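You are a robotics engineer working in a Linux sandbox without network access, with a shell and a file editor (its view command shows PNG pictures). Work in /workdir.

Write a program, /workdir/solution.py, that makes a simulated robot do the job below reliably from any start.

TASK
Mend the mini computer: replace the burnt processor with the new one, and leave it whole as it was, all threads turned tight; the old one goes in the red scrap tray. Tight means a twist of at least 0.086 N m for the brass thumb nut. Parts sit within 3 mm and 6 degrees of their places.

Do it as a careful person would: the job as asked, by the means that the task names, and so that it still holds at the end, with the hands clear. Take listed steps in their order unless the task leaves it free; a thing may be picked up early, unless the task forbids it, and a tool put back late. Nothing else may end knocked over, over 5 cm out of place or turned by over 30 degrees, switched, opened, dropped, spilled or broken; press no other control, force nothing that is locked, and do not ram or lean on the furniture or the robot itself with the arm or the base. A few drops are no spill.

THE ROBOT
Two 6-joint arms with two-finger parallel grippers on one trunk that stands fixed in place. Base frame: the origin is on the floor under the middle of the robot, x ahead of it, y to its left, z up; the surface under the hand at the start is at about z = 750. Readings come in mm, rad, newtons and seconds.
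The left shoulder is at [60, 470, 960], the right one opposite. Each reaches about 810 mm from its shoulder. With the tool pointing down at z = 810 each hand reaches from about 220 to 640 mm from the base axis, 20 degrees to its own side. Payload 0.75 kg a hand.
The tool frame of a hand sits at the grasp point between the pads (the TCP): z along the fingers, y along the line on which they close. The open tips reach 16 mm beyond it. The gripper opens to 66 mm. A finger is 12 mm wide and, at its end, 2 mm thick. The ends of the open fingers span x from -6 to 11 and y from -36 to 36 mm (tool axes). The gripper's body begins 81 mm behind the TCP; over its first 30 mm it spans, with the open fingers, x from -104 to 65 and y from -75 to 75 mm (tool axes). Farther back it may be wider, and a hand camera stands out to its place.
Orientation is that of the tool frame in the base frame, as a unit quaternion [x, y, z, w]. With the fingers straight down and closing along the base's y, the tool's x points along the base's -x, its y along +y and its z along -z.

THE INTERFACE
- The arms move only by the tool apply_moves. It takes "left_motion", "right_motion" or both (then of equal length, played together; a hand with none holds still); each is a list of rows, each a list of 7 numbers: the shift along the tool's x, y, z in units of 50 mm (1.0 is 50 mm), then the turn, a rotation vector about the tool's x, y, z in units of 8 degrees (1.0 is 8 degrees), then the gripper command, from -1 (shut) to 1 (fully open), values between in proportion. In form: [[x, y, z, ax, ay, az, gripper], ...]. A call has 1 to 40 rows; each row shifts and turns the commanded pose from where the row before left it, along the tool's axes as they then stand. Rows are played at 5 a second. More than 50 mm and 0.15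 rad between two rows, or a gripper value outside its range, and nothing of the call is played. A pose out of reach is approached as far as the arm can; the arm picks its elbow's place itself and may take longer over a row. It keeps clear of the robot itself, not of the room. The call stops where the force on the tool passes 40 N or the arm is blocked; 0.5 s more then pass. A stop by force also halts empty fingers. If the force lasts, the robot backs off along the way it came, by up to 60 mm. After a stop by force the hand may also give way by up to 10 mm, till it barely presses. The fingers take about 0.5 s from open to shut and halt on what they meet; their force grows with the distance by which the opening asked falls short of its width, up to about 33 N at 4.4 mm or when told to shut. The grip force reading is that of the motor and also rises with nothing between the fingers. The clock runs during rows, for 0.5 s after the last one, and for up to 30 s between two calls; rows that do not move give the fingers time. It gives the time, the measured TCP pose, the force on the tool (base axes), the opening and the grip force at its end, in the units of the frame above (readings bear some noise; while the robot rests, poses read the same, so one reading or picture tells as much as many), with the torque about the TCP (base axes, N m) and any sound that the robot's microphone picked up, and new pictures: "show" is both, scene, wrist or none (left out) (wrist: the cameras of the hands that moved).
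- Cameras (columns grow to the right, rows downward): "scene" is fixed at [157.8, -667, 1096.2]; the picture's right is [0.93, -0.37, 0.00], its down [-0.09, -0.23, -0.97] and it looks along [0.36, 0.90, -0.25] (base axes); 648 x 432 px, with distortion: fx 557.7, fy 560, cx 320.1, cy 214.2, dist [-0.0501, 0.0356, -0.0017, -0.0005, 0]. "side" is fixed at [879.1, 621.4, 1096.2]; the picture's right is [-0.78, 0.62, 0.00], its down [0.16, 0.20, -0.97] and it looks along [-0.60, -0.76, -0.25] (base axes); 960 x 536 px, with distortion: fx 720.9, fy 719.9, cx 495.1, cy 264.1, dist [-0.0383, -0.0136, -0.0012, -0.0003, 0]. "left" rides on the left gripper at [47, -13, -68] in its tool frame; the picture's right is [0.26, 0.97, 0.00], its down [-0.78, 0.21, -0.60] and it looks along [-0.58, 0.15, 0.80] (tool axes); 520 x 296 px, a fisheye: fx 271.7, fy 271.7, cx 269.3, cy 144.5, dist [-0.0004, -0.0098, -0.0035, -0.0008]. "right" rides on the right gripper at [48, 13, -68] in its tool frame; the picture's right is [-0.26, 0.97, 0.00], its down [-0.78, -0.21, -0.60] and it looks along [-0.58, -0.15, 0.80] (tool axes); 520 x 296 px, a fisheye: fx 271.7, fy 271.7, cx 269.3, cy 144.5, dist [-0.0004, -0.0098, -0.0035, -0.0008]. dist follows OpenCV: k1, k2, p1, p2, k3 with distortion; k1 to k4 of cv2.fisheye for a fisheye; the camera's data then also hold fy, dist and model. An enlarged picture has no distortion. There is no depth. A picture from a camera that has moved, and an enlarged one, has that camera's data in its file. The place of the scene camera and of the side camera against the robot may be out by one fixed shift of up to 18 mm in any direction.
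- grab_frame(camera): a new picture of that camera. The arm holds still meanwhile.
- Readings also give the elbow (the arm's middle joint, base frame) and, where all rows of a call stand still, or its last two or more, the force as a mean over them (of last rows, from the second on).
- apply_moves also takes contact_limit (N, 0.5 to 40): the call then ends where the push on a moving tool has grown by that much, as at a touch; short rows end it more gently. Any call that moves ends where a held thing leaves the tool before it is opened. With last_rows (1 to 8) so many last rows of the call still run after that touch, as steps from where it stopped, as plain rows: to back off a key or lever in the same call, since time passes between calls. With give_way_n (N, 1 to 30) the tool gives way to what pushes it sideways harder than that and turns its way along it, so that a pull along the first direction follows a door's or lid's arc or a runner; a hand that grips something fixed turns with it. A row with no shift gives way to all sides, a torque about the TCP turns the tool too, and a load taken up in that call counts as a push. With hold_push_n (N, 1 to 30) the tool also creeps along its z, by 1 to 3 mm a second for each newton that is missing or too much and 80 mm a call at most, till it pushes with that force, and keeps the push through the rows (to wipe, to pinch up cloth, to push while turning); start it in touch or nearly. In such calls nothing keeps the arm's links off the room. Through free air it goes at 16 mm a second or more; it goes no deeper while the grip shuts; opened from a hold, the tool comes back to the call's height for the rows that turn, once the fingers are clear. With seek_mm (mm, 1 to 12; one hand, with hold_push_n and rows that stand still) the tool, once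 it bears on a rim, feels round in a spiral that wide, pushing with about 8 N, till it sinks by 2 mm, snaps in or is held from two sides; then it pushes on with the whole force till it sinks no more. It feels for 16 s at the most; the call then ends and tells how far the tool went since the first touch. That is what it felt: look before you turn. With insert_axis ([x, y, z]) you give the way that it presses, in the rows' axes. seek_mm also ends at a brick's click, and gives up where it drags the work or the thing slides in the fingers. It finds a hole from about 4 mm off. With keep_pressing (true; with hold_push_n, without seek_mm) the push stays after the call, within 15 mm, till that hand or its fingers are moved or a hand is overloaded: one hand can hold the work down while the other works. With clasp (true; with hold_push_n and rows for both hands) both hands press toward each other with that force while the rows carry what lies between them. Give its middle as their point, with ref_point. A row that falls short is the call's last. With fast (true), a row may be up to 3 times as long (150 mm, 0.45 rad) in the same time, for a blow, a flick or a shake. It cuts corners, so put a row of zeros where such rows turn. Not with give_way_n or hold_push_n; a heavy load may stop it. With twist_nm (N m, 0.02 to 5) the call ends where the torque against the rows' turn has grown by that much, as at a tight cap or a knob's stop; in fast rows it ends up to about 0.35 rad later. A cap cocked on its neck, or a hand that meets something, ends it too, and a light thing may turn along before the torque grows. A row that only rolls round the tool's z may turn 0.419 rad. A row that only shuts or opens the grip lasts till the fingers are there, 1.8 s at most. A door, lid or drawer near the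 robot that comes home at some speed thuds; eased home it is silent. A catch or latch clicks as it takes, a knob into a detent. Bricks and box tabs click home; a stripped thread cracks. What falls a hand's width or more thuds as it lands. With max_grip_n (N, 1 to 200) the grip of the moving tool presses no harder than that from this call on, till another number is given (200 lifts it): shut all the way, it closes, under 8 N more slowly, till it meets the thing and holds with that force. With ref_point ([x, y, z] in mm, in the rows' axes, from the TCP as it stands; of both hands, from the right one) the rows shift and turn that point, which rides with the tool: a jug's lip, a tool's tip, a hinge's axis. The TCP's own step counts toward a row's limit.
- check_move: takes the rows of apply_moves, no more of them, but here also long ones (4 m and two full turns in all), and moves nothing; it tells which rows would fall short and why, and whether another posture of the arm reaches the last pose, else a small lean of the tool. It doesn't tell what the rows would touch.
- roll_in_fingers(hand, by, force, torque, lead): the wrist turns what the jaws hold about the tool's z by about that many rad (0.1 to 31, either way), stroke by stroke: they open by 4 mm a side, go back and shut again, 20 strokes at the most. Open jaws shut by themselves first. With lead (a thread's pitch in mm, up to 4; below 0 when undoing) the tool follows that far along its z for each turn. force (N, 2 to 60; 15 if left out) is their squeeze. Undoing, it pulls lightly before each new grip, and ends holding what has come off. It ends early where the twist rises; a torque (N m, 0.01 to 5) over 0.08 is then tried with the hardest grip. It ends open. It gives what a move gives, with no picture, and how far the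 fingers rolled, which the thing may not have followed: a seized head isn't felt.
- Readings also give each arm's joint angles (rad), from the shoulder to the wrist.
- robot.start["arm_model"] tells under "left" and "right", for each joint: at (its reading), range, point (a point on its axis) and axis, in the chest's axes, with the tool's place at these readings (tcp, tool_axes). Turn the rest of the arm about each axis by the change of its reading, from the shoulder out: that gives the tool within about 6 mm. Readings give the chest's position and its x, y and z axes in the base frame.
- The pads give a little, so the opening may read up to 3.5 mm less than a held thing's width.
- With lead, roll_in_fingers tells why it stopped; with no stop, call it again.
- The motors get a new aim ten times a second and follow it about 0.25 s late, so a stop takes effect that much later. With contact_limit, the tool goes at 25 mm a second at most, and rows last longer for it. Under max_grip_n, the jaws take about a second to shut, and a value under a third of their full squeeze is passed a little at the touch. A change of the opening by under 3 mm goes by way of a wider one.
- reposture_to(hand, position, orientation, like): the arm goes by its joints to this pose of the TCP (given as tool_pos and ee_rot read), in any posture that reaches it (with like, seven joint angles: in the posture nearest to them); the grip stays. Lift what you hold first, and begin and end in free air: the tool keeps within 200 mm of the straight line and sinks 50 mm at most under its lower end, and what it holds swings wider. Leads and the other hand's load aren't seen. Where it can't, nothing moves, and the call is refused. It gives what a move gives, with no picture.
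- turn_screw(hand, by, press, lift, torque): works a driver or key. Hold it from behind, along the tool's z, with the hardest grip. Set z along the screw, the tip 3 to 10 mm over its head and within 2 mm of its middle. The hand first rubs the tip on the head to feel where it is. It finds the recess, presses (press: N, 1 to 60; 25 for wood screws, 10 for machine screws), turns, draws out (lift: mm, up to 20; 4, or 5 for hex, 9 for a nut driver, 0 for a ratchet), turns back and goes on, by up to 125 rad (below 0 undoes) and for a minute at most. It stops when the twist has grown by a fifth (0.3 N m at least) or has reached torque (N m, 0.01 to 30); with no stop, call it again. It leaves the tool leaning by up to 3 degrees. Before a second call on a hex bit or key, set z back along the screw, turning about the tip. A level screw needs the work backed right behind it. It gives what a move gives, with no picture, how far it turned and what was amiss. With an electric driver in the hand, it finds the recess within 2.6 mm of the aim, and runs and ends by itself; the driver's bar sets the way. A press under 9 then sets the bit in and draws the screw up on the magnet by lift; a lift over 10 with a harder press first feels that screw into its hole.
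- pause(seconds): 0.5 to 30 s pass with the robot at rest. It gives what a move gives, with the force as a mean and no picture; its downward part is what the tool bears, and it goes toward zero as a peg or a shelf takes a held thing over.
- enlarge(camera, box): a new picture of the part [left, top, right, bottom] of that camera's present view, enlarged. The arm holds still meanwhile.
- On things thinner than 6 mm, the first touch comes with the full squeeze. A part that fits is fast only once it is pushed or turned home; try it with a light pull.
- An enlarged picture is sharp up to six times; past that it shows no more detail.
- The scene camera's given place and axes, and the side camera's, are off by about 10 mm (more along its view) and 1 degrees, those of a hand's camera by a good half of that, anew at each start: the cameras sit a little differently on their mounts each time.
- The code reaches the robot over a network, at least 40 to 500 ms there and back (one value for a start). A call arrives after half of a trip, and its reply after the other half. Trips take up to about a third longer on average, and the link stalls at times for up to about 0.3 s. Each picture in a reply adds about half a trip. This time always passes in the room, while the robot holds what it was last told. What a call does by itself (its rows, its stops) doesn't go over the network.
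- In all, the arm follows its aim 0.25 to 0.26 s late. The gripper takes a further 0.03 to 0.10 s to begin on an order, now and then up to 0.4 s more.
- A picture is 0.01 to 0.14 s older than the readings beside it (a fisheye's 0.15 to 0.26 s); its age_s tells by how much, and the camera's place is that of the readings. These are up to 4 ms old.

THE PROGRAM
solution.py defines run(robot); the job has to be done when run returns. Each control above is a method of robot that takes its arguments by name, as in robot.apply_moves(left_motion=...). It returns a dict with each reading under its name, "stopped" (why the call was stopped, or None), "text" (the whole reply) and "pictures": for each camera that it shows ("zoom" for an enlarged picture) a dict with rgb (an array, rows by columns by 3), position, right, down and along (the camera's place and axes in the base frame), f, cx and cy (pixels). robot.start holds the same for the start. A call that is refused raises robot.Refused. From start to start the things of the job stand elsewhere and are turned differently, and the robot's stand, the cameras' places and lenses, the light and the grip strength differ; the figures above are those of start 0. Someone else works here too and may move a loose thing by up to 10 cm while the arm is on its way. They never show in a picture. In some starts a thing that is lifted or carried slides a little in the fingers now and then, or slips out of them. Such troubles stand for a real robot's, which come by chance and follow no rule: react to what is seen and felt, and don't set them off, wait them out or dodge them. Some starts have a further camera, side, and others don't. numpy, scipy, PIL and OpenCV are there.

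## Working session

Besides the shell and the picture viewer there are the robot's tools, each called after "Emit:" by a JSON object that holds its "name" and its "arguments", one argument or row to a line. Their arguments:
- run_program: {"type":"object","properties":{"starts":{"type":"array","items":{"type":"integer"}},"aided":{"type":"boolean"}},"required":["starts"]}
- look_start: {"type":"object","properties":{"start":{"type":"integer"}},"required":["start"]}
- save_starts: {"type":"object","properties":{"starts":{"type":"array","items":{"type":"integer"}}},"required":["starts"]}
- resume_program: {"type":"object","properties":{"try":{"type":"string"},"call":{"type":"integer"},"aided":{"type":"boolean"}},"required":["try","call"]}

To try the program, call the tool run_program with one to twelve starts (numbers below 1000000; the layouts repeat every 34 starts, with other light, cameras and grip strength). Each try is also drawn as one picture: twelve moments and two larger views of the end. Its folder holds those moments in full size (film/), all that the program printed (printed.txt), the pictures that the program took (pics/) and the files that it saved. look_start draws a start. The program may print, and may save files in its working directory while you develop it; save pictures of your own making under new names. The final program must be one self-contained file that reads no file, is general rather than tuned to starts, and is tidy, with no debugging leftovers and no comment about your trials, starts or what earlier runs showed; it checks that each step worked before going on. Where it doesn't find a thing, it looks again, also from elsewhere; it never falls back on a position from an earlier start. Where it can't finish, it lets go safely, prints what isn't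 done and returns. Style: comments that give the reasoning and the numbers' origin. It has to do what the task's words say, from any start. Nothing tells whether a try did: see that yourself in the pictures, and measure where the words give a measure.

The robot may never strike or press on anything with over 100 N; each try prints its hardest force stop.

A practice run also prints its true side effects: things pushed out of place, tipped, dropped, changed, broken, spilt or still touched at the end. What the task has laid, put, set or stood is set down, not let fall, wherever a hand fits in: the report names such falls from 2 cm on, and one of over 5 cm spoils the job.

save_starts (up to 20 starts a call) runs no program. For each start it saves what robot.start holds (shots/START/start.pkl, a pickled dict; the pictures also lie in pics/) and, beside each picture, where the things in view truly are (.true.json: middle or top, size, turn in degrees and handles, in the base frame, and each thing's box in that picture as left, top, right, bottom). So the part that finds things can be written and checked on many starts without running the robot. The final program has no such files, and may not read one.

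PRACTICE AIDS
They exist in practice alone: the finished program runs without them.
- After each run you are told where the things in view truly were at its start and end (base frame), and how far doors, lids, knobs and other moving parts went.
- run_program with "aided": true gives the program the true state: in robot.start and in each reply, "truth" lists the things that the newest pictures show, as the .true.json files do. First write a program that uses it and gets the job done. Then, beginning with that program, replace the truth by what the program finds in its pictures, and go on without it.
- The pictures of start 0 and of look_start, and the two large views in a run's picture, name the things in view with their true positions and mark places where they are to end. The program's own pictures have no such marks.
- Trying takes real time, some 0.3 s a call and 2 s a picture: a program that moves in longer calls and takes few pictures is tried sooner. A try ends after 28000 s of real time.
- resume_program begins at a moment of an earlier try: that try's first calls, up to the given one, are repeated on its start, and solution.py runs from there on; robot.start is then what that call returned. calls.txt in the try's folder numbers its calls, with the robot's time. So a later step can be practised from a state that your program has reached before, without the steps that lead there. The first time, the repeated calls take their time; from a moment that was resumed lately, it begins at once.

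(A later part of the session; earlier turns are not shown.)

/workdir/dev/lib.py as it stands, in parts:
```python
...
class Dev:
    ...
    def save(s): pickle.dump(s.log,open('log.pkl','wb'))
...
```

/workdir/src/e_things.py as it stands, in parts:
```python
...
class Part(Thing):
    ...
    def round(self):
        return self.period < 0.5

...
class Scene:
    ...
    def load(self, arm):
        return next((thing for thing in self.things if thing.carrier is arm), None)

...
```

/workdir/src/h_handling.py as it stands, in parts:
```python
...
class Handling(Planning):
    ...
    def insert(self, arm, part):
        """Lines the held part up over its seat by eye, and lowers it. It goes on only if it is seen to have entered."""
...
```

```bash
cd /workdir/runs; sed -n 863,912p 032_start140/log.txt | cut -c1-200; cat ../dev/mont.py; cat ../dev/dl.py; cat /tmp/c.py; cat /tmp/ag.py
```

```text
=== step put_in new processor call 546 t 916.4
> 546 t916 attempt put_in new processor
 547 move [323.8 303.6 842.5]@-31 err [-0.9 -1.  -1.1] [-0.5  0.3  0.1] F [-0.4, 0.0, -7.6]
 548 grip 66.0 -> 65.9 0.1 moved [0.3 0.5 0. ]
 549 fit new processor 0.87/248  [ 1.2 -0.6 -1.6] [-0.3  0.  -0.2]  0.1s
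 > 549 t920 marked_corner View new processor
 < marked_corner 2
 > 549 t920 take L new processor
  550 move [324.2 306.9 807. ]@-118 err [ 0.1 -2.2  1. ] [-0.4 -0.2 -0.1] F [8.7, -5.6, -4.6]
  551 fit new processor 0.94/248  [-1.1  0.8 -1.2] [0.2 0.  0.2]  0.1s
  552 move [325.  307.4 787.7]@-118 err [-0.3 -1.5 -0.9] [-0.3  0.  -0.4] F [2.3, -2.1, 5.1]
  553 fit new processor 0.96/248  [ 0.2  0.3 -0.1] [ 0.1 -0.1 -0.1]  0.1s
  554 move [325.3 307.1 779. ]@-118 err [-0.6 -1.1 -0.2] [-0.1  0.1  0. ] F [2.4, -1.6, 4.6]
  555 grip 0 -> 36.0 32.7 moved [-1.1  0.7 -0.9]
  556 move [323.6 306.7 789.8]@-118 err [ 0.6 -0.1  0.1] [ 0.  -0.1 -0.2] F [-1.3, -0.1, -8.1] gap 36.0
  557 fit new processor 0.89/212  [ 0.  -0.   0.1] [-0.4 -0.3 -0. ] hand [ -4.   -0.  -14.5] [-0.4 -0.2 -0. ] 0.1s
 > 557 t931 insert L new processor
  TRUE new processor [322. 311. 777.] -> [370. 279. 752.] -119.0 180
  DROP the new processor at [-107.  -27.   82.] gap 0.0
  559 move [419.7 153.1 802.4]@-78 err [-18.8  43.9  49.6] [  0.4   0.5 -10.6] F [-7.6, 6.9, 0.5] gap 0.0
  TROUBLE the left arm was stopped: dropped on purpose
 PRINT Setback: the left arm was stopped: dropped on purpose.
 > 559 t935 recover new processor
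  561 grip 8.0 -> 8.0 0.0 moved [0. 0. 0.]
  562 move [401.3 196.5 871.6]@-89 err [ -1.3   1.3 -13.9] [1.1 1.4 0. ] F [-0.2, 0.2, -8.3]
  > 562 t939 refind L computer
   563 move [379.7 173.8 942.3]@-41 err [-0.   1.7 -1. ] [0.5 0.1 0.4] F [12.4, -11.1, -0.2]
   564 grip 66.0 -> 65.7 0.0 moved [0. 0. 0.]
   565 fit computer 0.91/1218  [-0.  -0.9 -0.1] [-0.2  0.1 -0.1] at [418.  156.9 750.3]@-78 0.3s
  > 565 t943 refind L new processor
   > 565 t943 seek L new processor
    566 move [408.9 270.7 930.6]@-108 err [ 0.3 -2.8  0.1] [-0.2 -0.3 -0.1] F [12.6, -6.3, 0.2]
    567 fit computer 0.92/1367  [1.2 0.3 0.4] [-0.1 -0.1 -0.1] at [418.5 155.8 750.7]@-78 0.2s
    568 move [379.8 199.3 944. ]@-38 err [0.3 0.3 0.3] [ 0.3 -0.1 -0.3] F [-9.3, 9.9, -2.8]
    569 fit computer 0.91/1236  [ 0.   0.7 -0.4] [ 0.   0.  -0.1] at [418.6 157.  749.9]@-78 0.1s
    570 move [350.3 152.4 930.6]@32 err [0.2 1.6 0.4] [ 0.3 -0.1  0.1] F [9.9, -12.1, -0.2]
    571 fit computer 0.92/1089  [-1.9  1.3 -0.3] [ 0.3 -0.  -0.1] at [418.8 159.1 750. ]@-78 0.3s
    CANDS [('[-31.1  49.   25.7]@-1', 16, 0.43), ('[25.1 57.5 20. ]@-1', 5, 0.45), ('[24.2 47.6 27.5]@-5', 38, 0.46), ('[-72.3 -30.7  19.3]@90', 45, 0.47)] 4.6s
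    > 571 t954 examine L new processor
     572 move [439.1 174.3 866.9]@36 err [1.1 0.1 0. ] [ 0.   0.  -0.1] F [-10.9, 9.4, 1.1]
     573 fit computer 0.91/577  [-0.2  1.6 -0. ] [ 0.2 -0.1  0. ] at [419.4 157.4 750.3]@-78 0.2s
     574 move [434.2 206.6 868.4]@-34 err [-1.6  0.5 -1.4] [0.1 0.4 0. ] F [12.5, -8.7, -3.6]
     575 fit computer 0.93/631  [-0.   1.4 -0.6] [ 0.1 -0.1  0. ] at [419.3 157.2 749.7]@-78 0.3s
     576 move [460.2 229.5 866.9]@-104 err [-0.4 -1.2  1.3] [-0.2 -0.   0.2] F [-12.9, 5.8, -0.1]
     577 fit computer 0.91/1364  [1.  1.  0.4] [-0.1 -0.2 -0. ] at [419.1 156.1 750.7]@-78 0.5s
    < examine False
    > 577 t969 examine L new processor
     578 move [457.3 122.  862.2]@32 err [ 1.1 -0.1  0.3] [0.2 0.  0.3] F [-7.1, 7.4, 1.0]
     579 fit computer 0.87/491  [-0.3  1.1 -0.1] [ 0.4 -0.1 -0. ] at [419.  157.4 750.2]@-78 0.1s
     580 move [454.4 154.6 862.7]@-38 err [-2.1  0.2 -2.5] [0.6 0.5 0.3] F [14.1, -10.9, -3.3]
import sys
from PIL import Image
def mont(files,out,cols=2,scale=1):
    ims=[Image.open(f).convert('RGB') if isinstance(f,str) else Image.fromarray(f) for f in files]
    ims=[i.resize((int(i.width*scale),int(i.height*scale)),Image.LANCZOS) for i in ims]
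    w=max(i.width for i in ims); rows=[ims[k:k+cols] for k in range(0,len(ims),cols)]
    H=[max(i.height for i in r) for r in rows]
    M=Image.new('RGB',(w*cols,sum(H))); y=0
    for r,h in zip(rows,H):
        for k,i in enumerate(r): M.paste(i,(k*w,y))
        y+=h
    M.save(out)
if __name__=='__main__':
    mont(sys.argv[3:],'/tmp/m.png',int(sys.argv[1]),float(sys.argv[2]))
from x import *
def drops(pat='runs/03[1-9]_start*/drop_*.pkl'):
    out=[]; last=None
    for f in sorted(glob.glob('/workdir/'+pat),key=lambda f:(os.path.dirname(f),int(f.split('_')[-1][:-4]))):
        d=pickle.load(open(f,'rb')); d['dir']=os.path.dirname(f); d['id']=d['dir'].split('/')[-1].replace('_start','s')+'/%d'%d['ns'][0]
        key=(d['dir'],d['part'],tuple(d['truth'][0]['centre']))
        if key!=last and d['T'] is not None: out.append(d)
        last=key
    return out
def views_of(d,J=None):
    V=[]
    for n,c in zip(d['ns'],d['cams']):
        J,v,e=reload(d['dir']+'/%03d_v.pkl'%n,J); s=c@inv(v.camera); V.append(View(v.picture,c,[(a,s@T,w) for a,T,w in v.hiders]))
    part=J.things[d['part']]; part.doubt=60
    for t in J.things:
        if t is not part: t.doubt=0
    return J,part,V
def crop(v,T,part,size=150,Ts=()):
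    c=v.picture.project(apply(inv(v.camera)@T,(0,0,part.size[2]/2))); r=int(max(40,.75*max(part.size[0],40)*v.picture.f[0]/np.linalg.norm(T[:3,3]-v.camera[:3,3])))
    im=draw(v.picture,[(part.shape,inv(v.camera)@X) for X in Ts]) if Ts else v.picture.rgb
    return cv2.resize(cv2.getRectSubPix(im,(2*r,2*r),(float(c[0]),float(c[1]))),(size,size),interpolation=cv2.INTER_AREA)
import sys; sys.path.insert(0,'/tmp')
from ag import *
def one(d):
    J,part=load(d); _,_,V=views_of(d); it=[V[:3]]; tt,M=d['truth']; c=apply(M,tt['centre']); t=time.process_time(); n=[]
    def sv(arm,p,dist,ang):
        n.append(1); return (it.pop() if it else []) if dist==250 else V[2:]
    J.steady_views=sv; L=d['last'].copy()
    if np.abs(c-L[:3,3])[:2].max()>100: L[:3,3]=(L[:3,3]+c)/2
    part.put(L)
    try: J.seek(J.left,part)
    except Lost as e: return 0,'%s %s LOST'%(d['id'],part.name)
    e=part.middle-c; dt=tilt_of(part.T)/DEG-tt['tilt']; up=part.T[:3,2]@d['T'][:3,2]
    return np.linalg.norm(e)<5 and (abs(dt)<12 and up>.9 or part is J.bar and tt['tilt']>100) and len(n)==2,'%s %s err %s tilt %d dt %d up %.1f n%d %.0fs'%(d['id'],part.name,e.round(),tt['tilt'],dt,up,len(n),time.process_time()-t)
if __name__=='__main__':
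    from multiprocessing import Pool
    cv2.setNumThreads(1)
    with Pool(2) as P: r=P.map(one,drops(),1)
    print(sum(g for g,_ in r),len(r))
    for g,s in r:
        if not g: print(s)
import sys; sys.path.insert(0,'/workdir/dev')
from dl import *
def load(d):
    fs=sorted(glob.glob(d['dir']+'/job_*.pkl'),key=lambda f:int(f.split('_')[-1][:-4])); J0=pickle.load(open(fs[-1],'rb'))[1]
    J,part,V=views_of(d); J.bench.wood=np.maximum(J0.bench.wood,pickle.load(open(fs[1],'rb'))[1].bench.wood); J.bench.find_edge(); J.left.offsets=J0.left.offsets; J.computer.home=J0.computer.home; J.rest.home=J0.rest.home
    part.put(d['T']); J.adopt(part,d['last']); return J,part
def one(d):
    J,part=load(d); arm=J.left; t=time.process_time()
    s='%s %s at %s tilt %.0f reach %.0f'%(d['id'],part.name[4:14],(inv(J.computer.T)@part.T)[:3,3].round(),tilt_of(part.T)/DEG,arm.distance(part.middle))
    if J.usual_grip(arm,part) is not None: return 'usual',s
    try: g,o=J.any_grip(arm,part)
    except Trouble as e: return 'fail',s+' NO GRIP'
    T=part.T@g; s+=' open %.0f %s lean %.0f clear %.1f'%(o,'PINCH'*int(abs(g[2,1])>.7),180-tilt_of(T)/DEG,J.clearance(apply(backed(T,2),finger_points(o)),part))
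    part.carrier,part.local=arm,inv(g)
    try: P=J.parking(arm,part); H=J.holding(arm,part,P); s+=' -> tilt %.0f lean %.0f'%(tilt_of(H@part.local)/DEG,180-tilt_of(H)/DEG)
    except Trouble as e: return 'fail',s+' NO PARK'
    return ('ok' if tilt_of(H@part.local)<.1 and 'PINCH' not in s else 'two'),s+' %.1fs'%(time.process_time()-t)
if __name__=='__main__':
    from multiprocessing import Pool; from collections import Counter
    with Pool(2) as P: r=P.map(one,drops(),1)
    print(Counter(k for k,_ in r))
    for k,s in r:
        if k in('fail','two') or 'fan' in s and k=='ok': print(s)
```

```bash
cd /workdir/runs; sed -n 822,858p 032_start146/log.txt | cut -c1-200; python ../dev/mont.py 3 0.6 032_start146/{551,553,607,626,631,633}_v.jpg 2>&1 | tail -1; ls 032_start146 | grep -E "^5[45].*jpg"
```

```text
   SEEK heat sink rounds 2 ok true (array([-0., -0., 36.]), 0) err (array([0.4, 0. , 0.1]), 0)
 > 537 t772 park L heat sink
  > 537 t772 take L heat sink
   538 move [306.9   9.3 824.8]@-100 err [-0.8  3.5 -3.2] [0.5 0.4 0.2] F [-4.2, 7.4, 3.9]
   539 fit computer 0.94/639  [-0.4  0.2 -0.4] [-0.1  0.2  0.1] at [307.2  12.6 739.3]@-100 0.3s
   539 fit heat sink 0.97/572  [ 0.2 -0.2  0. ] [ 0.  -0.2 -0. ]  SEAT [-0.   0.1  0.1] tilt 0.2 yaw 0.0 0.0s
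   540 move [306.9   9.8 806.4]@-100 err [ 1.6 -1.6  2.6] [-0.1 -0.4 -0.1] F [1.7, -3.8, 3.1]
   541 move [306.9   9.8 806.4]@-100 err [ 0.6 -0.9  0.7] [-0.1 -0.3 -0.2] F [2.0, -4.2, 4.1]
   542 fit computer 0.94/605  [-0.7 -0.6  0.4] [-0.1  0.2 -0.1] at [306.8  13.3 739.7]@-100 0.3s
   542 fit heat sink 0.95/572  [-0.   0.1  0.1] [ 0.1 -0.2  0.1]  SEAT [-0.1  0.2  0.2] tilt 0.2 yaw 0.1 0.1s
   543 move [306.5  10.5 789.6]@-100 err [ 0.3 -1.1  1.8] [-0.2 -0.2 -0.2] F [0.7, -3.0, 4.4]
   544 grip 0 -> 55.2 31.3 moved [-0.2  0.3 -1. ]
   545 move [306.7   9.7 804.3]@-100 err [-0.7 -0.8 -1.3] [0.3 0.2 0. ] F [1.5, -2.2, -8.4] gap 55.2
   546 fit heat sink 0.94/566  [-0.5 -0.1 -0.8] [-0.3  0.1  0.1] hand [ -4.1  -0.1 -26.2] [-0.3  0.2  0.1] SEAT [ 0.2 -0.2 12.1] tilt 0.3 yaw 0.3 0.2s
  > 546 t785 set_down L heat sink parking
   > 546 t785 parking L heat sink
   < parking [448.  228.  739.7]@-32
   TRUE finned heat sink [321.  30. 799.] -> [451. 248. 785.] -30.0 1
   547 move [451.3 225.9 791.9]@-32 err [-0.6 -0.3 -0.1] [-0.9  0.3  0.3] F [11.9, -6.9, -6.7] gap 55.2
   548 fit heat sink 0.88/566  [ 0.2  0.1 -0.2] [-0.  -0.3  0.1] hand [ -3.9   0.1 -26.5] [-0.  -0.1  0.1] 0.1s
   549 move [451.3 225.9 771.1]@-32 err [-0.9 -1.9  0.5] [-0.6  0.3  0.6] F [-8.8, 6.1, 3.0] gap 55.2
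   550 move [451.3 225.9 763.6]@-32 err [ 2.  -4.   4.7] [-0.7 -0.2  0.5] F [-11.3, 7.0, 9.6] gap 55.2
   551 move [451.3 225.9 761.1]@-32 err [ 2.8 -4.6  7.5] [-0.7 -0.7 -0. ] F [0.2, -0.8, 15.5] gap 55.2
   > 551 t793 let_go L heat sink None
    552 grip 66 -> 66.0 0.1 moved [-3.8  2.8 -8.3]
    553 move [450.4 224.  788.3]@-33 err [ 2.  -0.3 -0.2] [-0.1 -0.1 -0.1] F [-0.9, 0.6, -7.5]
    554 fit heat sink 0.91/576  [-0.8 -0.9  0.6] [ 0.1 -0.4 -0.2]  0.1s
< attempt True
=== step note_corner burnt processor call 554 t 795.4
> 554 t795 attempt note_corner burnt processor
 555 move [300.7  12.3 850.8]@-62 err [ 0.8 -0.9 -0.1] [ 0.3 -0.7  0.1] F [-9.5, 18.1, -0.8]
 556 fit computer 0.89/1328  [-0.9  2.1 -0.8] [-0.3  0.1  0.1] at [309.   13.9 738.9]@-100 0.2s
 556 fit burnt processor 0.88/208  [-0.2 -0.  -0.3] [0.1 0.2 0.3]  SEAT [-0.2 -0.  -0.3] tilt 0.2 yaw 0.3 0.0s
 > 556 t798 marked_corner View burnt processor
 < marked_corner 0
< attempt True
=== step take_out burnt processor call 556 t 798.4
FileNotFoundError: [Errno 2] No such file or directory: '032_start146/551_v.jpg'
542_v.jpg
546_v.jpg
548_v.jpg
554_v.jpg
556_v.jpg
558_v.jpg
```

```bash
cd /workdir/runs; python ../dev/mont.py 3 0.6 032_start146/{607,626,631,633}_v.jpg 2>&1 | tail -1; ls 032_start146 | grep -E "^6[0-3].*jpg" | tr '\n' ' '; grep -n "parking \[" 032_start146/log.txt; grep -n "take L chip rest" 032_start146/log.txt
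```

```text
FileNotFoundError: [Errno 2] No such file or directory: '032_start146/607_v.jpg'
604_v.jpg 606_v.jpg 608_v.jpg 610_v.jpg 612_v.jpg 614_v.jpg 616_v.jpg 618_v.jpg 620_v.jpg 624_v.jpg 626_v.jpg 631_v.jpg 633_v.jpg 638_v.jpg 153:   < parking [328.  284.  739.7]@-15
191:   < parking [328.  284.  739.7]@-15
308:   < parking [328.  284.  739.7]@-15
402:   < parking [288.  164.  739.7]@127
486:   < parking [288.  164.  739.7]@127
581:   < parking [448.   68.  739.7]@134
666:   < parking [320.  204.  739.7]@-25
698:   < parking [320.  204.  739.7]@-26
765:   < parking [456.  108.  739.7]@-102
792:   < parking [448.  228.  739.7]@-32
838:   < parking [448.  228.  739.7]@-32
878:   < parking [344.  364.  739.7]@-20
927:   < parking [344.  364.  739.7]@-20
973:   < parking [344.  364.  739.7]@-20
988:   < parking [344.  364.  739.7]@-21
1002:   < parking [344.  364.  739.7]@-21
1016:   < parking [344.  364.  739.7]@-21
1030:   < parking [344.  364.  739.7]@-21
1044:   < parking [344.  364.  739.7]@-21
1058:   < parking [344.  364.  739.7]@-21
1072:   < parking [344.  364.  739.7]@-21
```

```bash
cd /workdir/runs; python ../dev/mont.py 3 0.6 032_start146/{608,626,638}_v.jpg; python - <<'E'
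from PIL import Image
a=Image.open('/tmp/m.png'); b=Image.open('/workdir/runs/032_start146/map.png').convert('RGB')
M=Image.new('RGB',(max(a.width,b.width),a.height+b.height)); M.paste(a,(0,0)); M.paste(b,(0,a.height)); M.save('/tmp/m.png')
E
sed -n 1,80p 032_start146/log.txt | grep -E "rest|tray" | cut -c1-200; ls 032_start146/ | grep -v "_v\." | head -40
```

```text
  > 20 t29 hunt L View chip rest (228.99,-95.31) 260 least=0.78
  > 20 t29 hunt L View scrap tray (228.99,-95.31) 260 least=0.78
  > 22 t32 hunt L View chip rest (228.99,164.69) 260 least=0.78
  > 22 t32 hunt L View scrap tray (228.99,164.69) 260 least=0.78
  > 24 t34 hunt L View chip rest (358.99,114.69) 260 least=0.78
  > 24 t34 hunt L View scrap tray (358.99,114.69) 260 least=0.78
  > 26 t37 hunt L View chip rest (460,450) 260 least=0.78
  > 26 t37 hunt L View scrap tray (460,450) 260 least=0.78
  > 28 t39 hunt L View chip rest (330,480) 260 least=0.78
  > 28 t39 hunt L View scrap tray (330,480) 260 least=0.78
  > 28 t39 find L chip rest
   > 30 t43 hunt L View chip rest (420,70.00) 280 1.00
    31 fit chip rest 0.79/368  [-0.2 -0.1  3.2] [ 0.4  0.3 -1.2]  0.2s
calls.txt
film
film.png
job_000.pkl
job_031.pkl
job_044.pkl
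job_090.pkl
job_148.pkl
job_190.pkl
job_318.pkl
job_467.pkl
job_509.pkl
job_554.pkl
job_556.pkl
log.txt
map.png
pics
printed.txt
seek_058.pkl
seek_162.pkl
seek_263.pkl
seek_393.pkl
seek_482.pkl
seek_525.pkl
seek_576.pkl
seek_604.pkl
solution.py
```

View /tmp/m.png

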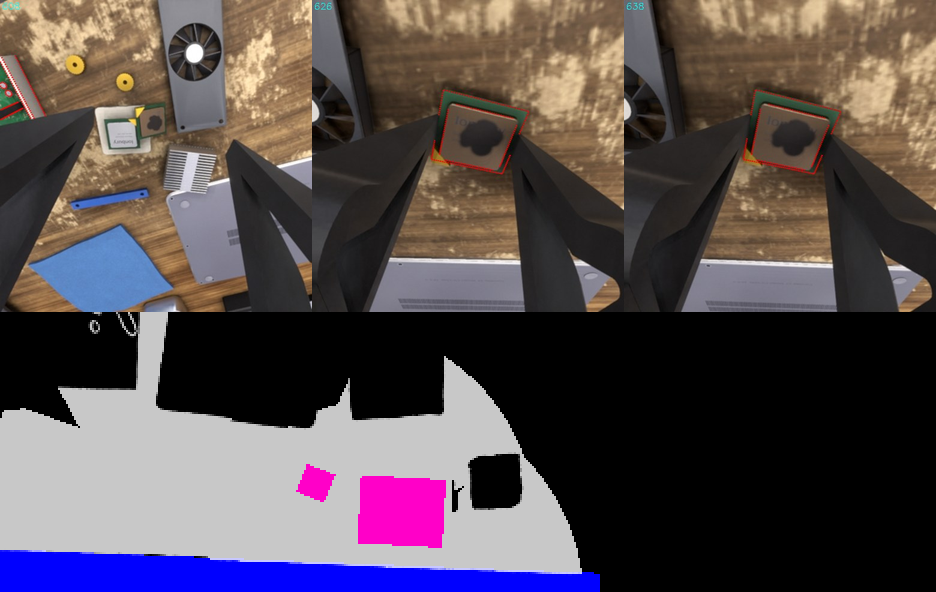

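```bash
cd /workdir; python - <<'E'
import json,glob,re
zs=set()
for f in glob.glob('shots/*/pics/*scene*.true.json'):
    d=json.load(open(f)); 
    for t in (d if isinstance(d,list) else d.get('things',d.get('truth',[]))):
        if 'computer' in t['name']: zs.add(tuple(t.get('centre',t.get('top'))[2:]))
print(zs)
for f in sorted(glob.glob('runs/0[23][129]_start*/log.txt')):
    L=[l.strip() for l in open(f) if 'offsets' in l]
    if L: print(f[5:18],[re.sub(r'\s+',' ',re.sub(r'(\.\d)\d+',r'\1',l[8:])) for l in L])
E
```

```text
{(787.0,)}
029_start1/lo ['[-0. 0.6 -0.7 0.0 -0.9 0.0] [424.1 -42.2 747.2]@-132', '[-0. 0.5 -0.8 0.0 -0.7 0.2] [395.4 15. 749.1]@-151', '[-0.4 0.4 -0.4 -0.7 1.8 -2.9] [417.8 -25.9 748.4]@-127']
029_start13/l ['[-0.1 0.1 -0.6 1.7 -1.5 -1.2 ] [379.2 97.6 751.8]@-87', '[-0.2 -0.0 0.1 -1.8 1.1 -4.7] [366. 102.7 752. ]@-92']
029_start19/l ['[-0.2 0.5 -0.8 2.7 -0.2 0.4] [501.8 -87.7 747. ]@-58', '[-0.2 0.2 -0.3 2.9 -0.4 0.1] [400.6 77.6 748.7]@-90', '[-1.0 -0.3 0.8 1.9 0.9 -2.2] [514.6 -71. 748.4]@-51']
029_start22/l ['[ 0.0 0.1 -0.6 -0.0 3.7 -0.3] [454.7 95.5 750.7]@-65', '[-0.5 -0.8 0.7 1.6 2.2 -0.8] [436.7 72.4 751. ]@-65']
029_start31/l ['[ 0.0 0.2 -0.4 -1.6 -2.3 -1.0] [421.8 214.8 750.4]@-90']
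029_start40/l ['[-0.1 -0.3 0.3 1.7 -0.7 -2.2] [439.8 88.4 749.9]@-103', '[-0.3 -0.3 0.1 0.4 0.9 -1.3] [424.2 100.7 750.5]@-105']
029_start45/l ['[ 0.1 0.0 -0.2 0.2 0.8 5.5] [427.8 43.1 749.5]@-79', '[ 0.5 0.1 -0.1 -0.4 -0.3 7.2] [437. 57.4 749.5]@-77']
029_start8/lo ['[ 0.3 -0.0 0.1 -3.1 0.2 2.1] [464.3 -42.1 752.9]@-64', '[ 0.3 0.3 -0.1 -3.2 -0.0 2.2] [405.3 81.7 750.9]@-89', '[ 1.2 0.8 -0.9 -4.8 1.5 1.0] [472. -36.2 750.7]@-61']
031_start13/l ['[-0.1 0.2 -0.7 1.7 -1.5 -1.0] [379.2 97.6 752. ]@-87']
031_start19/l ['[-0.2 0.7 -1.0 2.7 -0.1 0.2] [501.8 -88. 746.8]@-58', '[-0.2 0.5 -0.7 2.9 -0.2 0.0] [418.6 87.1 748.2]@-75']
031_start21/l ['[ 0.1 0.3 -0.1 -1.7 0.8 -0.0] [443.9 111.9 749.4]@-101']
031_start26/l ['[-0.0 0.1 -0.6 0.9 -1.1 -1.0] [403.9 134.7 750.7]@-132']
031_start27/l ['[-0.0 0.0 -0.4 3.0 1.2 5.2] [422.8 126.4 750.8]@-85']
031_start3/lo ['[ 0.1 0.1 -0.0 -1.4 -0.7 5.2] [456.6 77.7 748.9]@-148']
031_start31/l ['[ 0. 0.3 -0.4 -1.3 -2.2 -1.4 ] [421.1 214.5 749.9]@-90']
031_start4/lo ['[-0.0 -0.0 0.0 0.6 -1.1 1.2] [428.4 150.4 750.1]@-79']
031_start5/lo ['[-0.1 -0.3 -0.2 2.9 1.4 -1.9] [444. 171.8 752.9]@-99']
031_start6/lo ['[-0.1 -0.1 -0.2 1.8 -0.4 -2.0] [440.9 87.3 750.5]@-103']
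031_start8/lo ['[ 0.3 0.0 0.0 -3.1 0.1 2.2] [464.7 -42.3 751.8]@-64', '[ 0.3 0.2 -0.0 -3.2 -0.0 2.6 ] [413.7 90.2 750.7]@-83']
031_start9/lo ['[-0.2 -0.4 0.5 4.2 -0.6 1.0] [322.3 114.4 749.6]@-92']
032_start136/ ['[-0.0 0.3 -0.4 0.6 -1.4 2.6] [475.8 48.5 747.7]@-77', '[-0.0 0.3 -0.5 0.7 -1.3 2.5] [430.5 103.3 749. ]@-80']
032_start137/ ['[-0. 0.5 -0.4 -0.0 -1.0 0.3 ] [423.7 -41.7 746.5]@-132', '[-0.0 0.5 -0.4 -0.0 -1.1 0.2] [391.8 11.8 746.7]@-149']
032_start138/ ['[ 0.0 -0.0 -0.1 -0.9 2.3 -0.5] [464.4 32.7 752.2]@-108']
032_start139/ ['[ 0.1 0.3 -0.1 -1.4 -0.8 5.1] [456.8 77.3 747.3]@-149']
032_start140/ ['[-0.0 -0.0 -0.0 0.6 -1.1 1.5] [428.5 150.3 750.2]@-79']
032_start141/ ['[-0.1 -0.3 -0.0 2.9 1.4 -2.0] [443.3 172.5 752. ]@-99']
032_start142/ ['[-0.1 -0.4 0.2 1.8 -0.4 -2.2] [439.2 88.6 750.7]@-103']
032_start143/ ['[ 0.3 0.7 -0.6 -4.2 0.8 2.4] [468. 81.4 746.5]@-96']
032_start144/ ['[ 0.3 -0.3 0.6 -3.1 0. 1.9] [464.5 -41. 753.1]@-64', '[ 0.3 0.2 -0.0 -3.2 -0.0 2.3] [419.7 87.2 750.6]@-83']
032_start145/ ['[-0.2 -0.1 0.0 4.2 -0.5 1.0] [323.2 112.9 749. ]@-92']
032_start146/ ['[-0.4 0.4 0.3 7.9 -2.3 0.9] [319. -5.3 739.7]@-93']
032_start147/ ['[ 0.1 0.2 -0.4 0.1 0.6 5.7] [428.9 42.5 749. ]@-78']
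```

```bash
cd /workdir/runs; grep -nE "DROP|SEEK|PRINT|=== step" 032_start136/log.txt | cut -c1-200 | tail -16; n=$(grep -n "PRINT Setback: the left arm can't reach the place" 032_start136/log.txt | head -1 | cut -d: -f1); sed -n "$((n-28)),$((n+50))p" 032_start136/log.txt | cut -c1-170
```

```text
376:   DROP a thumb nut at [-47.  20.  74.] gap 0.0
380: PRINT Setback: the left arm was stopped: dropped on purpose.
405:   SEEK nut0 rounds 2 ok true (array([-43.,  18.,  22.]), 0) err (array([-0.3, -0.5,  0.1]), 2)
435:=== step take_out nut1 call 277 t 442.6
520:   DROP a thumb nut at [23. 29. 71.] gap 0.0
524: PRINT Setback: the left arm was stopped: dropped on purpose.
549:   SEEK nut1 rounds 2 ok true (array([62., 27., 22.]), 180) err (array([ 0.2,  0. , -0.4]), -2)
571: PRINT Setback: a thumb nut isn't seen where it should be.
591: PRINT Setback: the left arm can't reach the place for a thumb nut.
672: PRINT Setback: the left arm was stopped: out of reach.
692: PRINT Setback: the left arm was stopped: out of reach.
711: PRINT Setback: the left arm can't reach [366. 349. 787.].
731: PRINT Setback: the left arm was stopped: out of reach.
751: PRINT Setback: the left arm was stopped: out of reach.
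771: PRINT Setback: the left arm was stopped: out of reach.
791: PRINT Setback: the left arm can't reach [367. 347. 788.].
   370 fit nut1 0.36/160 BAD [-0.1 -0.5 -4.6] [-0.4 11.8 -0. ] hand [-7.  -0.5 -4. ] [ -0.1 178.    0.7] SEAT [ 7.7 36.7  9.4] tilt 167.8 yaw 0.0 0.1s
   370 fit nut1 0.39/145 BAD [-14.9  -0.1  -5.6] [  0.2 -18.3  -0. ] hand [ 7.1 -0.1  0.5] [ -0.  147.9  -0.3] 0.1s
   370 fit nut1 0.39/174 BAD [ -6.2  -0.2 -11.3] [ 1.9 -1.9 -0. ] hand [ 4.8 -0.2  3.5] [   0.3 -170.6    2.8] 0.1s
   370 fit nut1 0.35/178 BAD [ -5.6  -1.  -12.9] [-4.  34.7  0. ] hand [-11.   -1.    2.1] [ -2.  175.8   5.7] SEAT [ 8.9 34.6 16.3] tilt 168.9 yaw 0.0 0.1s
   370 fit nut1 0.42/124 BAD [-5.6 -1.6  1.4] [ 0.8 22.2 -0. ] hand [ 3.3 -1.6 -9.9] [   0.3 -121.5    0.9] 0.1s
   370 fit nut1 0.44/155 BAD [ 6.6  1.  17.5] [  4.8 -17.1  -0. ] hand [  5.5   1.  -28.3] [ 2.8 99.1 -4.6] 0.1s
   TROUBLE a thumb nut isn't seen where it should be
  TROUBLE a thumb nut isn't seen where it should be
 PRINT Setback: a thumb nut isn't seen where it should be.
 > 370 t606 recover nut1
  372 move [471.2  66.7 834. ]@25 err [1.6 1.  1. ] [ 0.   0.  -1.1] F [-10.3, 8.6, -7.0] gap 17.1
  373 fit nut1 0.39/151 BAD [-1.1 -0.9 -1.8] [ 0.3  6.5 -0. ] hand [-5.4 -0.9 -6.5] [  0.  172.7  -0.5] 0.1s
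  373 fit nut1 0.48/160 BAD [-0.5 -1.1 -4.1] [-4.5 18.2 -0. ] hand [-6.5 -1.1 -4.4] [   0.8 -175.4   -6.8] 0.1s
  373 fit nut1 0.48/160 BAD [ 3.3 -1.1 -1.4] [-4.6 -6.5  0. ] hand [-6.5 -1.1 -4.4] [  -0.7 -175.1   -7. ] 0.1s
  373 fit nut1 0.46/152 BAD [-5.1 -1.1 -3.9] [ -0.6 -19.   -0.1] hand [-5.8 -1.1 -5.2] [ -0.4 122.3   0.7] 0.1s
  373 fit nut1 0.48/161 BAD [ 5.7 -1.1  2.6] [ -4.7 -31.    0. ] hand [-6.5 -1.1 -4.2] [  -2.2 -174.6   -6.7] 0.1s
  373 fit nut1 0.49/152 BAD [-9.  -1.  -2.8] [-0.  14.1 -0.1] hand [-5.8 -1.  -5.4] [ -0.1 130.4  -0. ] 0.1s
  > 373 t609 set_down L nut1 parking
   > 373 t609 parking L nut1
   < parking [536. 204. 749.]@-107
   TRUE opened mini computer [416. 124. 813.] -> [421. 110. 787.] -78.0 0
   TRUE finned heat sink [416. 124. 812.] -> [421. 110. 786.] -78.0 0
   TRUE blue clamp bar [414. 128. 825.] -> [420. 111. 800.] -78.0 0
   374 move [532.4 211.1 801.2]@-69 err [-2.4  2.7  0.5] [0.1 0.5 0.2] F [10.2, -3.4, -8.4] gap 16.9
   375 fit nut1 0.52/150 BAD [-1.  -0.9 -1.8] [ 0.   3.9 -0. ] hand [-5.4 -0.9 -6.5] [  0.  170.2  -0.1] 0.1s
   375 fit nut1 0.62/137  [-1.6 -0.4  0.7] [-4.7 14.5 -0. ] hand [-4.3 -0.4 -8.8] [   0.9 -179.1   -7.3] 0.1s
   TROUBLE the left arm can't reach the place for a thumb nut
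  TROUBLE the left arm can't reach the place for a thumb nut
 PRINT Setback: the left arm can't reach the place for a thumb nut.
 > 375 t616 recover nut1
  377 move [530.  213.8 821.7]@-69 err [-0.6  0.3 -2. ] [0.1 0.7 0.3] F [7.8, -1.9, -8.4] gap 16.9
  378 fit nut1 0.59/139  [-0.4  0.1  0.3] [-1.5  2.6 -0. ] hand [-3.9  0.1 -9.1] [   0.  -176.7   -2.3] 0.1s
  > 378 t618 set_down L nut1 parking
   > 378 t618 parking L nut1
   < parking [520. 252. 749.]@-110
   379 move [522.4 240.4 796.7]@-65 err [-0.1 -2.1 -2.7] [-0.1 -0.3 -0.1] F [-16.0, 13.2, 3.4] gap 16.9
   380 fit nut1 0.49/158 BAD [ 2.8 -1.1 -4.4] [-0.6  1.3 -0. ] hand [-6.4 -1.1 -4.5] [  -0.  -175.3   -0.9] 0.1s
   380 fit nut1 0.47/144 BAD [ 2.  -1.  -3.1] [-5.  -5.8  0.1] hand [-5.7 -1.  -5.9] [  0.3 177.4   7.8] 0.1s
   380 fit nut1 0.48/144 BAD [ 4.1 -1.   0.2] [ -5.3 -30.4   0.1] hand [-5.6 -1.  -6. ] [  2.1 177.7   7.9] 0.1s
   380 fit nut1 0.52/159 BAD [-1.2 -1.2 -7. ] [-1.4 25.8 -0. ] hand [-6.7 -1.2 -4.1] [   0.4 -175.8   -2.1] 0.1s
   380 fit nut1 0.49/136 BAD [-11.9   1.3   3.3] [ -1.9 -28.7  -0. ] hand [  5.    1.3 -19. ] [  -1.2 -155.3   -2.3] 0.1s
   380 fit nut1 0.44/127 BAD [7.5 1.  6.9] [ -2.9 -29.1   0. ] hand [ -5.7   1.  -23.7] [ -1.3 104.2   3. ] 0.1s
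   381 move [522.4 240.4 793.7]@-65 err [-0.3 -1.9 -0.8] [-0.1  0.1 -0.6] F [5.2, -4.3, 2.3] gap 16.9
   382 move [522.4 240.4 786.2]@-65 err [-0.5 -3.1 -3.6] [-0.4  0.1 -0.4] F [-15.2, 11.3, 3.2] gap 16.9
   383 move [522.4 240.4 783.7]@-65 err [-0.3 -2.7  0.2] [-0.2 -0.1 -0.1] F [16.8, -13.5, -7.6] gap 16.9
   384 move [522.4 240.4 780.7]@-65 err [ 0.9 -2.1 -1. ] [-0.6 -0.4 -0.3] F [-4.1, 2.0, 3.7] gap 16.9
   385 move [522.4 240.4 777.7]@-65 err [ 0.9  0.  -0.2] [-0.1  0.2 -0.6] F [-10.7, 7.5, 3.0] gap 16.9
   386 move [522.4 240.4 784.7]@-65 err [-1.3 -1.5 -2. ] [-0.7  0.3  0.1] F [21.6, -14.4, -7.3] gap 16.9
   387 move [522.4 240.4 777.2]@-65 err [ 1.3 -1.  -2.2] [-0.6 -0.4 -0.4] F [-15.7, 12.0, 3.0] gap 16.9
   388 move [522.4 240.4 774.7]@-65 err [ 0.3  0.1 -0.8] [-0.1 -0.1 -0. ] F [-15.7, 11.1, 4.2] gap 16.9
   389 move [522.4 240.4 771.7]@-65 err [ 0.1  0.2 -0.2] [ 0.  0. -0.] F [-16.1, 10.9, 4.0] gap 16.9
   390 move [522.4 240.4 768.7]@-65 err [ 1.9 -0.6 -0.4] [-0.1 -0.3 -0.1] F [-7.8, 4.8, 4.8] gap 16.9
   391 move [522.4 240.4 775.7]@-65 err [-0.5 -2.8 -3.2] [-0.6  0.2 -0.1] F [20.1, -13.1, -7.4] gap 16.9
   392 move [522.4 240.4 768.2]@-65 err [ 1.7 -3.6  0.3] [-0.2 -0.3 -0.5] F [-14.2, 8.9, 8.2] gap 16.9
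   393 move [522.4 240.4 765.7]@-65 err [ 1.8 -4.   2.7] [-0.4 -0.3 -0.2] F [10.2, -7.2, -1.0] gap 16.9
   > 393 t639 let_go L nut1 None
    394 grip 28 -> 27.8 0.0 moved [ 0.1 -0.  -0.1]
    395 move [525.1 223.9 786.4]@-65 err [-0.2 -3.3 -2.1] [-0.5  0.3 -0.4] F [-17.2, 14.1, 2.3]
    396 fit nut1 0.46/183 BAD [ 3.2 -0.   1.5] [-2.7  0.  -0. ]  0.1s
    396 fit nut1 0.71/185  [4.3 2.7 6.8] [  8.9 -29.9  -0. ]  0.3s
  > 396 t643 refind L computer
   397 move [377.6 127.2 941.8]@-45 err [-3.1  1.   2.1] [-0.5 -0.5  0.2] F [8.9, -11.3, -1.5]
   398 grip 66.0 -> 65.8 0.0 moved [ 0.2  0.4 -0.6]
   399 fit computer 0.90/1290  [ 3.   6.2 -1.1] [-0.2  0.2  4.6] at [425.6 108.7 749.1]@-77 0.5s
  > 399 t648 refind L nut1
   400 move [505.4 251.7 838.1]@-25 err [ 1.  -2.1 -2.2] [-0.2  0.5  0.1] F [-6.4, 3.2, 2.6]
   401 fit nut1 0.83/186  [-0.7  0.2 -0.4] [ 4.9 -4.5  0. ]  0.1s
 > 401 t650 park L nut1
  > 401 t650 take L nut1
   > 401 t650 any_grip L nut1
   < any_grip ([ 2.7  7.4 -4.9]@70,27.50)
   402 move [549.8 281.2 804.5]@-133 err [ 1.8 -1.6  0.9] [0.1 0.5 0.4] F [-20.1, 2.5, 3.2]
   403 fit nut1 0.76/178  [ 0.3  2.1 -2.8] [ 2. -0.  0.]  0.1s
   404 move [538.1 267.6 782.2]@-133 err [-1.3 -1.2  3.2] [-0.1  0.  -0.7] F [0.8, 0.1, 3.8]
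   405 move [538.1 267.6 782.2]@-133 err [-2.2 -0.6 -0.4] [0.7 1.1 1. ] F [3.3, -0.2, 2.4]
   406 move [538.1 267.6 782.2]@-133 err [-1.8 -0.7 -0.6] [ 0.   0.2 -0.1] F [-3.8, 1.1, 2.7]
   407 move [538.1 267.6 782.2]@-133 err [-1.8  0.4  0. ] [0.3 0.8 0.4] F [-8.6, 2.1, 2.2]
   408 move [538.1 267.6 782.2]@-133 err [-0.9  0.2 -1.1] [-0.1  0.2 -0.2] F [-17.1, 1.9, 4.2]
   409 fit nut1 0.71/174  [1.  0.2 0.7] [-0.3 -0.3 -0. ]  0.1s
```

```bash
cd /workdir/runs; sed -n "549,563p;640,712p" 032_start136/log.txt | cut -c1-170 | grep -v BAD
```

```text
   SEEK nut1 rounds 2 ok true (array([62., 27., 22.]), 180) err (array([ 0.2,  0. , -0.4]), -2)
 > 362 t586 park L nut1
  > 362 t586 take L nut1
   > 362 t586 any_grip L nut1
   < any_grip ([-4.8 -4.1 -5.8]@40,27.50)
   363 move [470.5  62.4 830.5]@26 err [ 0.1 -0.9  1.4] [-0.2 -0.   0. ] F [-6.8, 5.4, 1.9]
   364 fit computer 0.87/201  [ 0.3 -0.7  0.8] [-0.2 -0.4 -0. ] at [419.  110.3 749.5]@-81 0.2s
   364 fit nut1 0.84/121  [-0.2 -0.3  0.2] [-1.  -0.2 -0. ]  0.0s
   365 move [464.6  58.1 800.1]@26 err [ 0.9 -0.8  0.9] [-0.1 -0.3 -0.1] F [1.4, -1.1, 3.7]
   366 fit computer 0.90/167  [-0.5  0.1  0.7] [-0.6  0.2 -0.2] at [419.  110.7 750.2]@-82 0.1s
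   366 fit nut1 0.78/110  [ 0.1  0.1 -0.1] [-0.4 -0.5 -0. ]  0.1s
   367 move [460.7  55.9 782.5]@25 err [0.5 1.7 0.2] [ 0.2 -0.   0.3] F [-15.6, 14.2, 3.4]
   368 grip 0 -> 18.2 33.6 moved [ 1.1 -1.5  1.1]
   369 move [472.1  61.1 827.5]@25 err [ -1.4   5.5 -13.4] [ 1.3  1.1 -0.5] F [-18.6, 16.7, -6.4] gap 17.8
   408 move [538.1 267.6 782.2]@-133 err [-0.9  0.2 -1.1] [-0.1  0.2 -0.2] F [-17.1, 1.9, 4.2]
   409 fit nut1 0.71/174  [1.  0.2 0.7] [-0.3 -0.3 -0. ]  0.1s
   410 move [529.5 259.9 767.8]@-133 err [2.  3.6 0.3] [ 0.1 -0.   0.3] F [20.9, -2.9, -3.9]
   411 move [528.9 258.8 767.7]@-133 err [ 2.3  4.7 -0.1] [0.1 0.  0.3] F [19.8, -1.8, -1.4]
   412 move [528.4 257.7 767.8]@-133 err [ 2.6  5.9 -0. ] [ 0.1 -0.1  0.5] F [22.2, -0.9, -3.0]
   413 move [528.  256.9 767.8]@-133 err [ 3.4  6.9 -0.1] [ 0.1 -0.3  1.1] F [21.1, -2.5, -3.6]
   414 move [527.4 256.9 767.8]@-133 err [-0.9 -1.3  1. ] [-0.2 -0.2 -0.5] F [-11.9, 2.3, 3.4]
   415 move [528.3 258.1 767.5]@-133 err [-1.3 -1.8  0.8] [-0.1  0.2 -0.2] F [-18.1, 2.3, 5.1]
   416 move [529.1 259.2 767.4]@-133 err [-1.5 -2.8  0.9] [-0.1  0.2 -0.4] F [-19.0, 3.5, 5.8]
   417 grip 0 -> 16.8 33.6 moved [1.4 0.7 0.3]
   418 move [529.1 257.1 780.6]@-133 err [-3.2  2.3 -5.4] [0.3 1.2 0.2] F [17.2, -3.3, -8.1] gap 16.8
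   419 fit nut1 0.78/125  [ 0.  -0.   0.3] [-0.1 -0.3  0. ] hand [ 0.3 -0.  -8. ] [  -0.1 -138.4   -0.2] 0.1s
  > 419 t672 set_down L nut1 parking
   > 419 t672 parking L nut1
   < parking [376. 340. 749.]@-23
   420 move [385.8 336.  791.7]@-22 err [-2.6  3.3  0.2] [-0.2  0.1 -0.3] F [10.9, -4.5, -6.0] gap 16.8
   421 fit nut1 0.77/125  [ 0.3 -0.2 -0.2] [-0.1  0.6 -0. ] hand [ 0.2 -0.2 -7.6] [  -0.1 -137.8   -0.2] 0.1s
   422 move [385.7 336.1 770.3]@-22 err [0.  1.5 1.1] [-0.3 -0.5  0.1] F [-8.3, 4.0, 4.0] gap 16.8
   423 move [385.7 336.1 762.8]@-22 err [2.6 0.9 2.1] [-0.2 -0.6  0. ] F [-11.6, 4.8, 13.2] gap 16.8
   > 423 t686 let_go L nut1 None
    424 grip 28 -> 27.9 0.0 moved [-0.6 -0.5  0.3]
    425 move [400.7 331.1 782.2]@-22 err [ 0.8 -1.5 -1.5] [-0.3 -0.6  0. ] F [-0.1, -0.1, -7.2]
    426 fit nut1 0.74/174  [ 0.1 -0.2 -0.4] [ 0.5  8.  -0. ]  0.1s
  > 426 t689 take L nut1
   > 426 t689 any_grip L nut1
   < any_grip ([12.4  0.  11. ]@0,27.50)
   427 move [353.  350.7 816. ]@-22 err [-0.1  0.6  2.3] [-0.4 -0.5 -0.3] F [7.8, -3.2, -4.5]
   428 fit nut1 0.87/143  [0.3 1.1 0.6] [-0.7 -0.4 -0. ]  0.1s
   ## 429 apply_moves {} ["left hand out of reach, approached as far as the arm can: row 4 (row 4: the arm can't take that pose from this posture; short by 7.0 mm and 0.0
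   429 move [366.1 347.  787.6]@-23 err [-3.   2.9 13.6] [ 0.8 -0.3 -0.8] F [-5.5, 3.5, 3.7]
   TROUBLE the left arm was stopped: out of reach
  TROUBLE the left arm was stopped: out of reach
 PRINT Setback: the left arm was stopped: out of reach.
 > 429 t694 recover nut1
  431 move [354.7 353.3 819. ]@-23 err [ 1.9  1.5 -0.7] [ 0.3 -0.8 -1.3] F [5.6, -1.9, -8.9]
  > 431 t697 refind L computer
   432 move [383.8 124.9 940.7]@-45 err [32.4 27.9  2.6] [ 7.7 -9.6  8.3] F [-8.2, 8.3, -1.3]
   433 grip 66.0 -> 65.8 0.1 moved [-0.6  0.7  0.3]
   434 fit computer 0.89/610  [ 1.4 -0.4  0.1] [-0.6 -0.1 -0.1] at [425.5 107.2 749.1]@-77 0.2s
  > 434 t701 refind L nut1
   435 move [361.6 339.4 842.4]@-22 err [ 4.5 12.8  0.6] [ 3.6 -1.8  2.6] F [9.2, -3.0, -4.9]
   436 fit nut1 0.67/165  [-2.9 -1.  -1.5] [-0.7 -1.2  0. ]  0.1s
 > 436 t704 park L nut1
  > 436 t704 take L nut1
   > 436 t704 any_grip L nut1
   < any_grip ([12.5 -0.  10.7]@0,27.50)
   437 move [354.2 351.2 813.2]@-23 err [-0.1  4.5 -2.5] [0.2 0.4 0. ] F [2.2, 1.4, 3.4]
   438 fit nut1 0.84/143  [2.9 1.9 1.5] [0.3 1.1 0. ]  0.1s
   ## 439 apply_moves {} ["left hand out of reach, approached as far as the arm can: row 3 (row 3: the arm can't take that pose from this posture; short by 9.0 mm and 0.0
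   439 move [367.2 347.7 787.7]@-23 err [-4.2  2.6 16.3] [-0.2 -0.8 -0.7] F [-4.9, 3.6, 3.7]
   TROUBLE the left arm was stopped: out of reach
  TROUBLE the left arm was stopped: out of reach
 PRINT Setback: the left arm was stopped: out of reach.
 > 439 t708 recover nut1
  441 move [354.8 353.7 821.9]@-23 err [2.4 2.3 4.3] [-0.9 -0.6  1.6] F [5.9, -3.8, -7.6]
  > 441 t710 refind L computer
   442 move [384.  123.7 940.8]@-45 err [14.8 14.4  0.9] [ 4.2 -5.5  4.4] F [-8.5, 8.7, -1.1]
   443 grip 66.0 -> 65.5 0.1 moved [-0.3  0.3 -0. ]
   444 fit computer 0.94/912  [-0.5 -0.   0.2] [-0.5  0.   0.1] at [425.4 107.6 749.3]@-77 0.3s
  > 444 t714 refind L nut1
   445 move [362.  340.3 842.3]@-22 err [8.9 5.  3.6] [ 2.2 -1.4  1. ] F [10.5, -4.5, -5.0]
   446 fit nut1 0.67/165  [-2.8 -2.1 -1. ] [-0.7  1.1 -0. ]  0.1s
 > 446 t716 park L nut1
  > 446 t716 take L nut1
   > 446 t716 any_grip L nut1
   < any_grip ([12.4  0.  11.2]@0,27.50)
   447 move [353.7 351.6 813.5]@-24 err [-5.5  0.8 -2.3] [ 0.1  0.3 -0.4] F [1.4, 0.9, 2.6]
   448 fit nut1 0.86/143  [1.9 2.4 1.7] [ 0.6 -0.4 -0. ]  0.1s
   448 move [366.1 348.6 786.8]@-23 err [-17.8   3.8  24.5] [ 0.2  0.6 -1. ] F [1.4, 0.9, 2.6]
   TROUBLE the left arm can't reach [366. 349. 787.]
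  TROUBLE the left arm can't reach [366. 349. 787.]
 PRINT Setback: the left arm can't reach [366. 349. 787.].
 > 448 t719 recover nut1
```

```bash
cd /workdir/runs; grep -n "out of reach" 032_start136/calls.txt | head -3 | cut -c1-600; sed -n 427,432p 032_start136/calls.txt | cut -c1-300; python - <<'E'
import sys; sys.path.insert(0,'/workdir/dev')
from x import *
for n in (426,428,434,436,438,448):
    d=pickle.load(open('/workdir/runs/032_start136/%03d_v.pkl'%n,'rb')); print(n,d['q'],d['tool'][:3,3].round())
s=pickle.load(open('/workdir/shots/0/start.pkl','rb')); print(s['arm_model']['left'])
E
grep -h "out of reach" */log.txt | grep "##" | cut -c1-230 | sed 's/^ *//' | cut -d' ' -f5- | sort | uniq -c | sort -rn | head; grep -l "out of reach" */log.txt
```

```text
427 692.9 s apply_moves
428 693.0 s enlarge
429 694.5 s apply_moves
430 695.3 s apply_moves
431 696.9 s apply_moves
432 699.1 s apply_moves
426 [ 0.39  0.81  1.43 -0.01  1.6  -0.04] [402. 330. 781.]
428 [ 0.38  0.05  2.58  0.01  0.07 -0.07] [353. 351. 818.]
434 [ 0.82  0.44  1.36 -0.23  1.38  0.19] [416. 153. 944.]
436 [ 0.41  0.16  2.17 -0.11  0.84  0.09] [366. 352. 843.]
438 [ 0.36  0.08  2.57  0.38  0.06 -0.48] [354. 356. 811.]
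448 [ 0.38  0.07  2.59  0.48  0.06 -0.58] [348. 352. 811.]
{'at': [0.61034, 0.20769, 0.0, 1.42349, -0.00087, 1.52716, 0.6065], 'range': [[-3.05433, 3.05433], [-1.81514, 1.22173], [0.0, 0.0], [0.03491, 3.10669], [-3.05433, 3.05433], [-1.8326, 2.19911], [-3.05433, 3.05433]], 'point': [[60.0, 470.0, -48.0], [60.0, 470.0, 0.0], [60.0, 470.0, 0.0], [158.4, 401.2, 281.3], [322.0, 286.7, 269.2], [403.8, 229.5, 263.2], [402.5, 230.6, 158.4]], 'axis': [[0.0, 0.0, -1.0], [0.5731, 0.8195, 0.0], [0.0, 0.0, 0.0], [0.5731, 0.8195, 0.0], [-0.818, 0.572, 0.0604], [0.5731, 0.8195, 0.0009], [0.0131, -0.0103, 0.9999]], 'slides': [False, False, False, False, False, False, False], 'tcp': [401.3, 231.6, 63.4], 'tool_axes': [[-0.9999, 0.003, 0.0124], [0.0031, 0.9999, 0.0103], [-0.0123, 0.0103, -0.9999]]}
      2 ["left hand out of reach, approached as far as the arm can: row 3 (row 3: the arm can't take that pose from this posture; short by 9.0 mm and 0.017 rad)"]
      1 ['left hand out of reach, approached as far as the arm can: row 1 (row 1: the arm is stretched; short by 0.0 mm and 0.07 rad)']
      1 ["left hand out of reach, approached as far as the arm can: row 5 (row 5: the arm can't take that pose from this posture; short by 9.0 mm and 0.087 rad)"]
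      1 ["left hand out of reach, approached as far as the arm can: row 4 (row 4: the arm would meet the robot's body; short by 9.0 mm and 0.017 rad)", 'stopped in row 4 (left hand): the force on the tool passed i
      1 ["left hand out of reach, approached as far as the arm can: row 4 (row 4: the arm can't take that pose from this posture; short by 7.0 mm and 0.0 rad)"]
      1 ["left hand out of reach, approached as far as the arm can: row 4 (row 4: the arm can't take that pose from this posture; short by 3.0 mm and 0.035 rad)"]
      1 ["left hand out of reach, approached as far as the arm can: row 4 (row 4: the arm can't take that pose from this posture; short by 28.0 mm and 0.07 rad)"]
      1 ["left hand out of reach, approached as far as the arm can: row 4 (row 4: the arm can't take that pose from this posture; short by 14.0 mm and 0.105 rad)"]
      1 ["left hand out of reach, approached as far as the arm can: row 3 (row 3: the arm can't take that pose from this posture; short by 7.0 mm and 0.017 rad)"]
      1 ["left hand out of reach, approached as far as the arm can: row 2 (row 2: the arm can't take that pose from this posture; short by 9.0 mm and 0.035 rad)"]
029_start1/log.txt
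031_start19/log.txt
031_start27/log.txt
031_start31/log.txt
031_start4/log.txt
031_start9/log.txt
032_start136/log.txt
032_start144/log.txt
```

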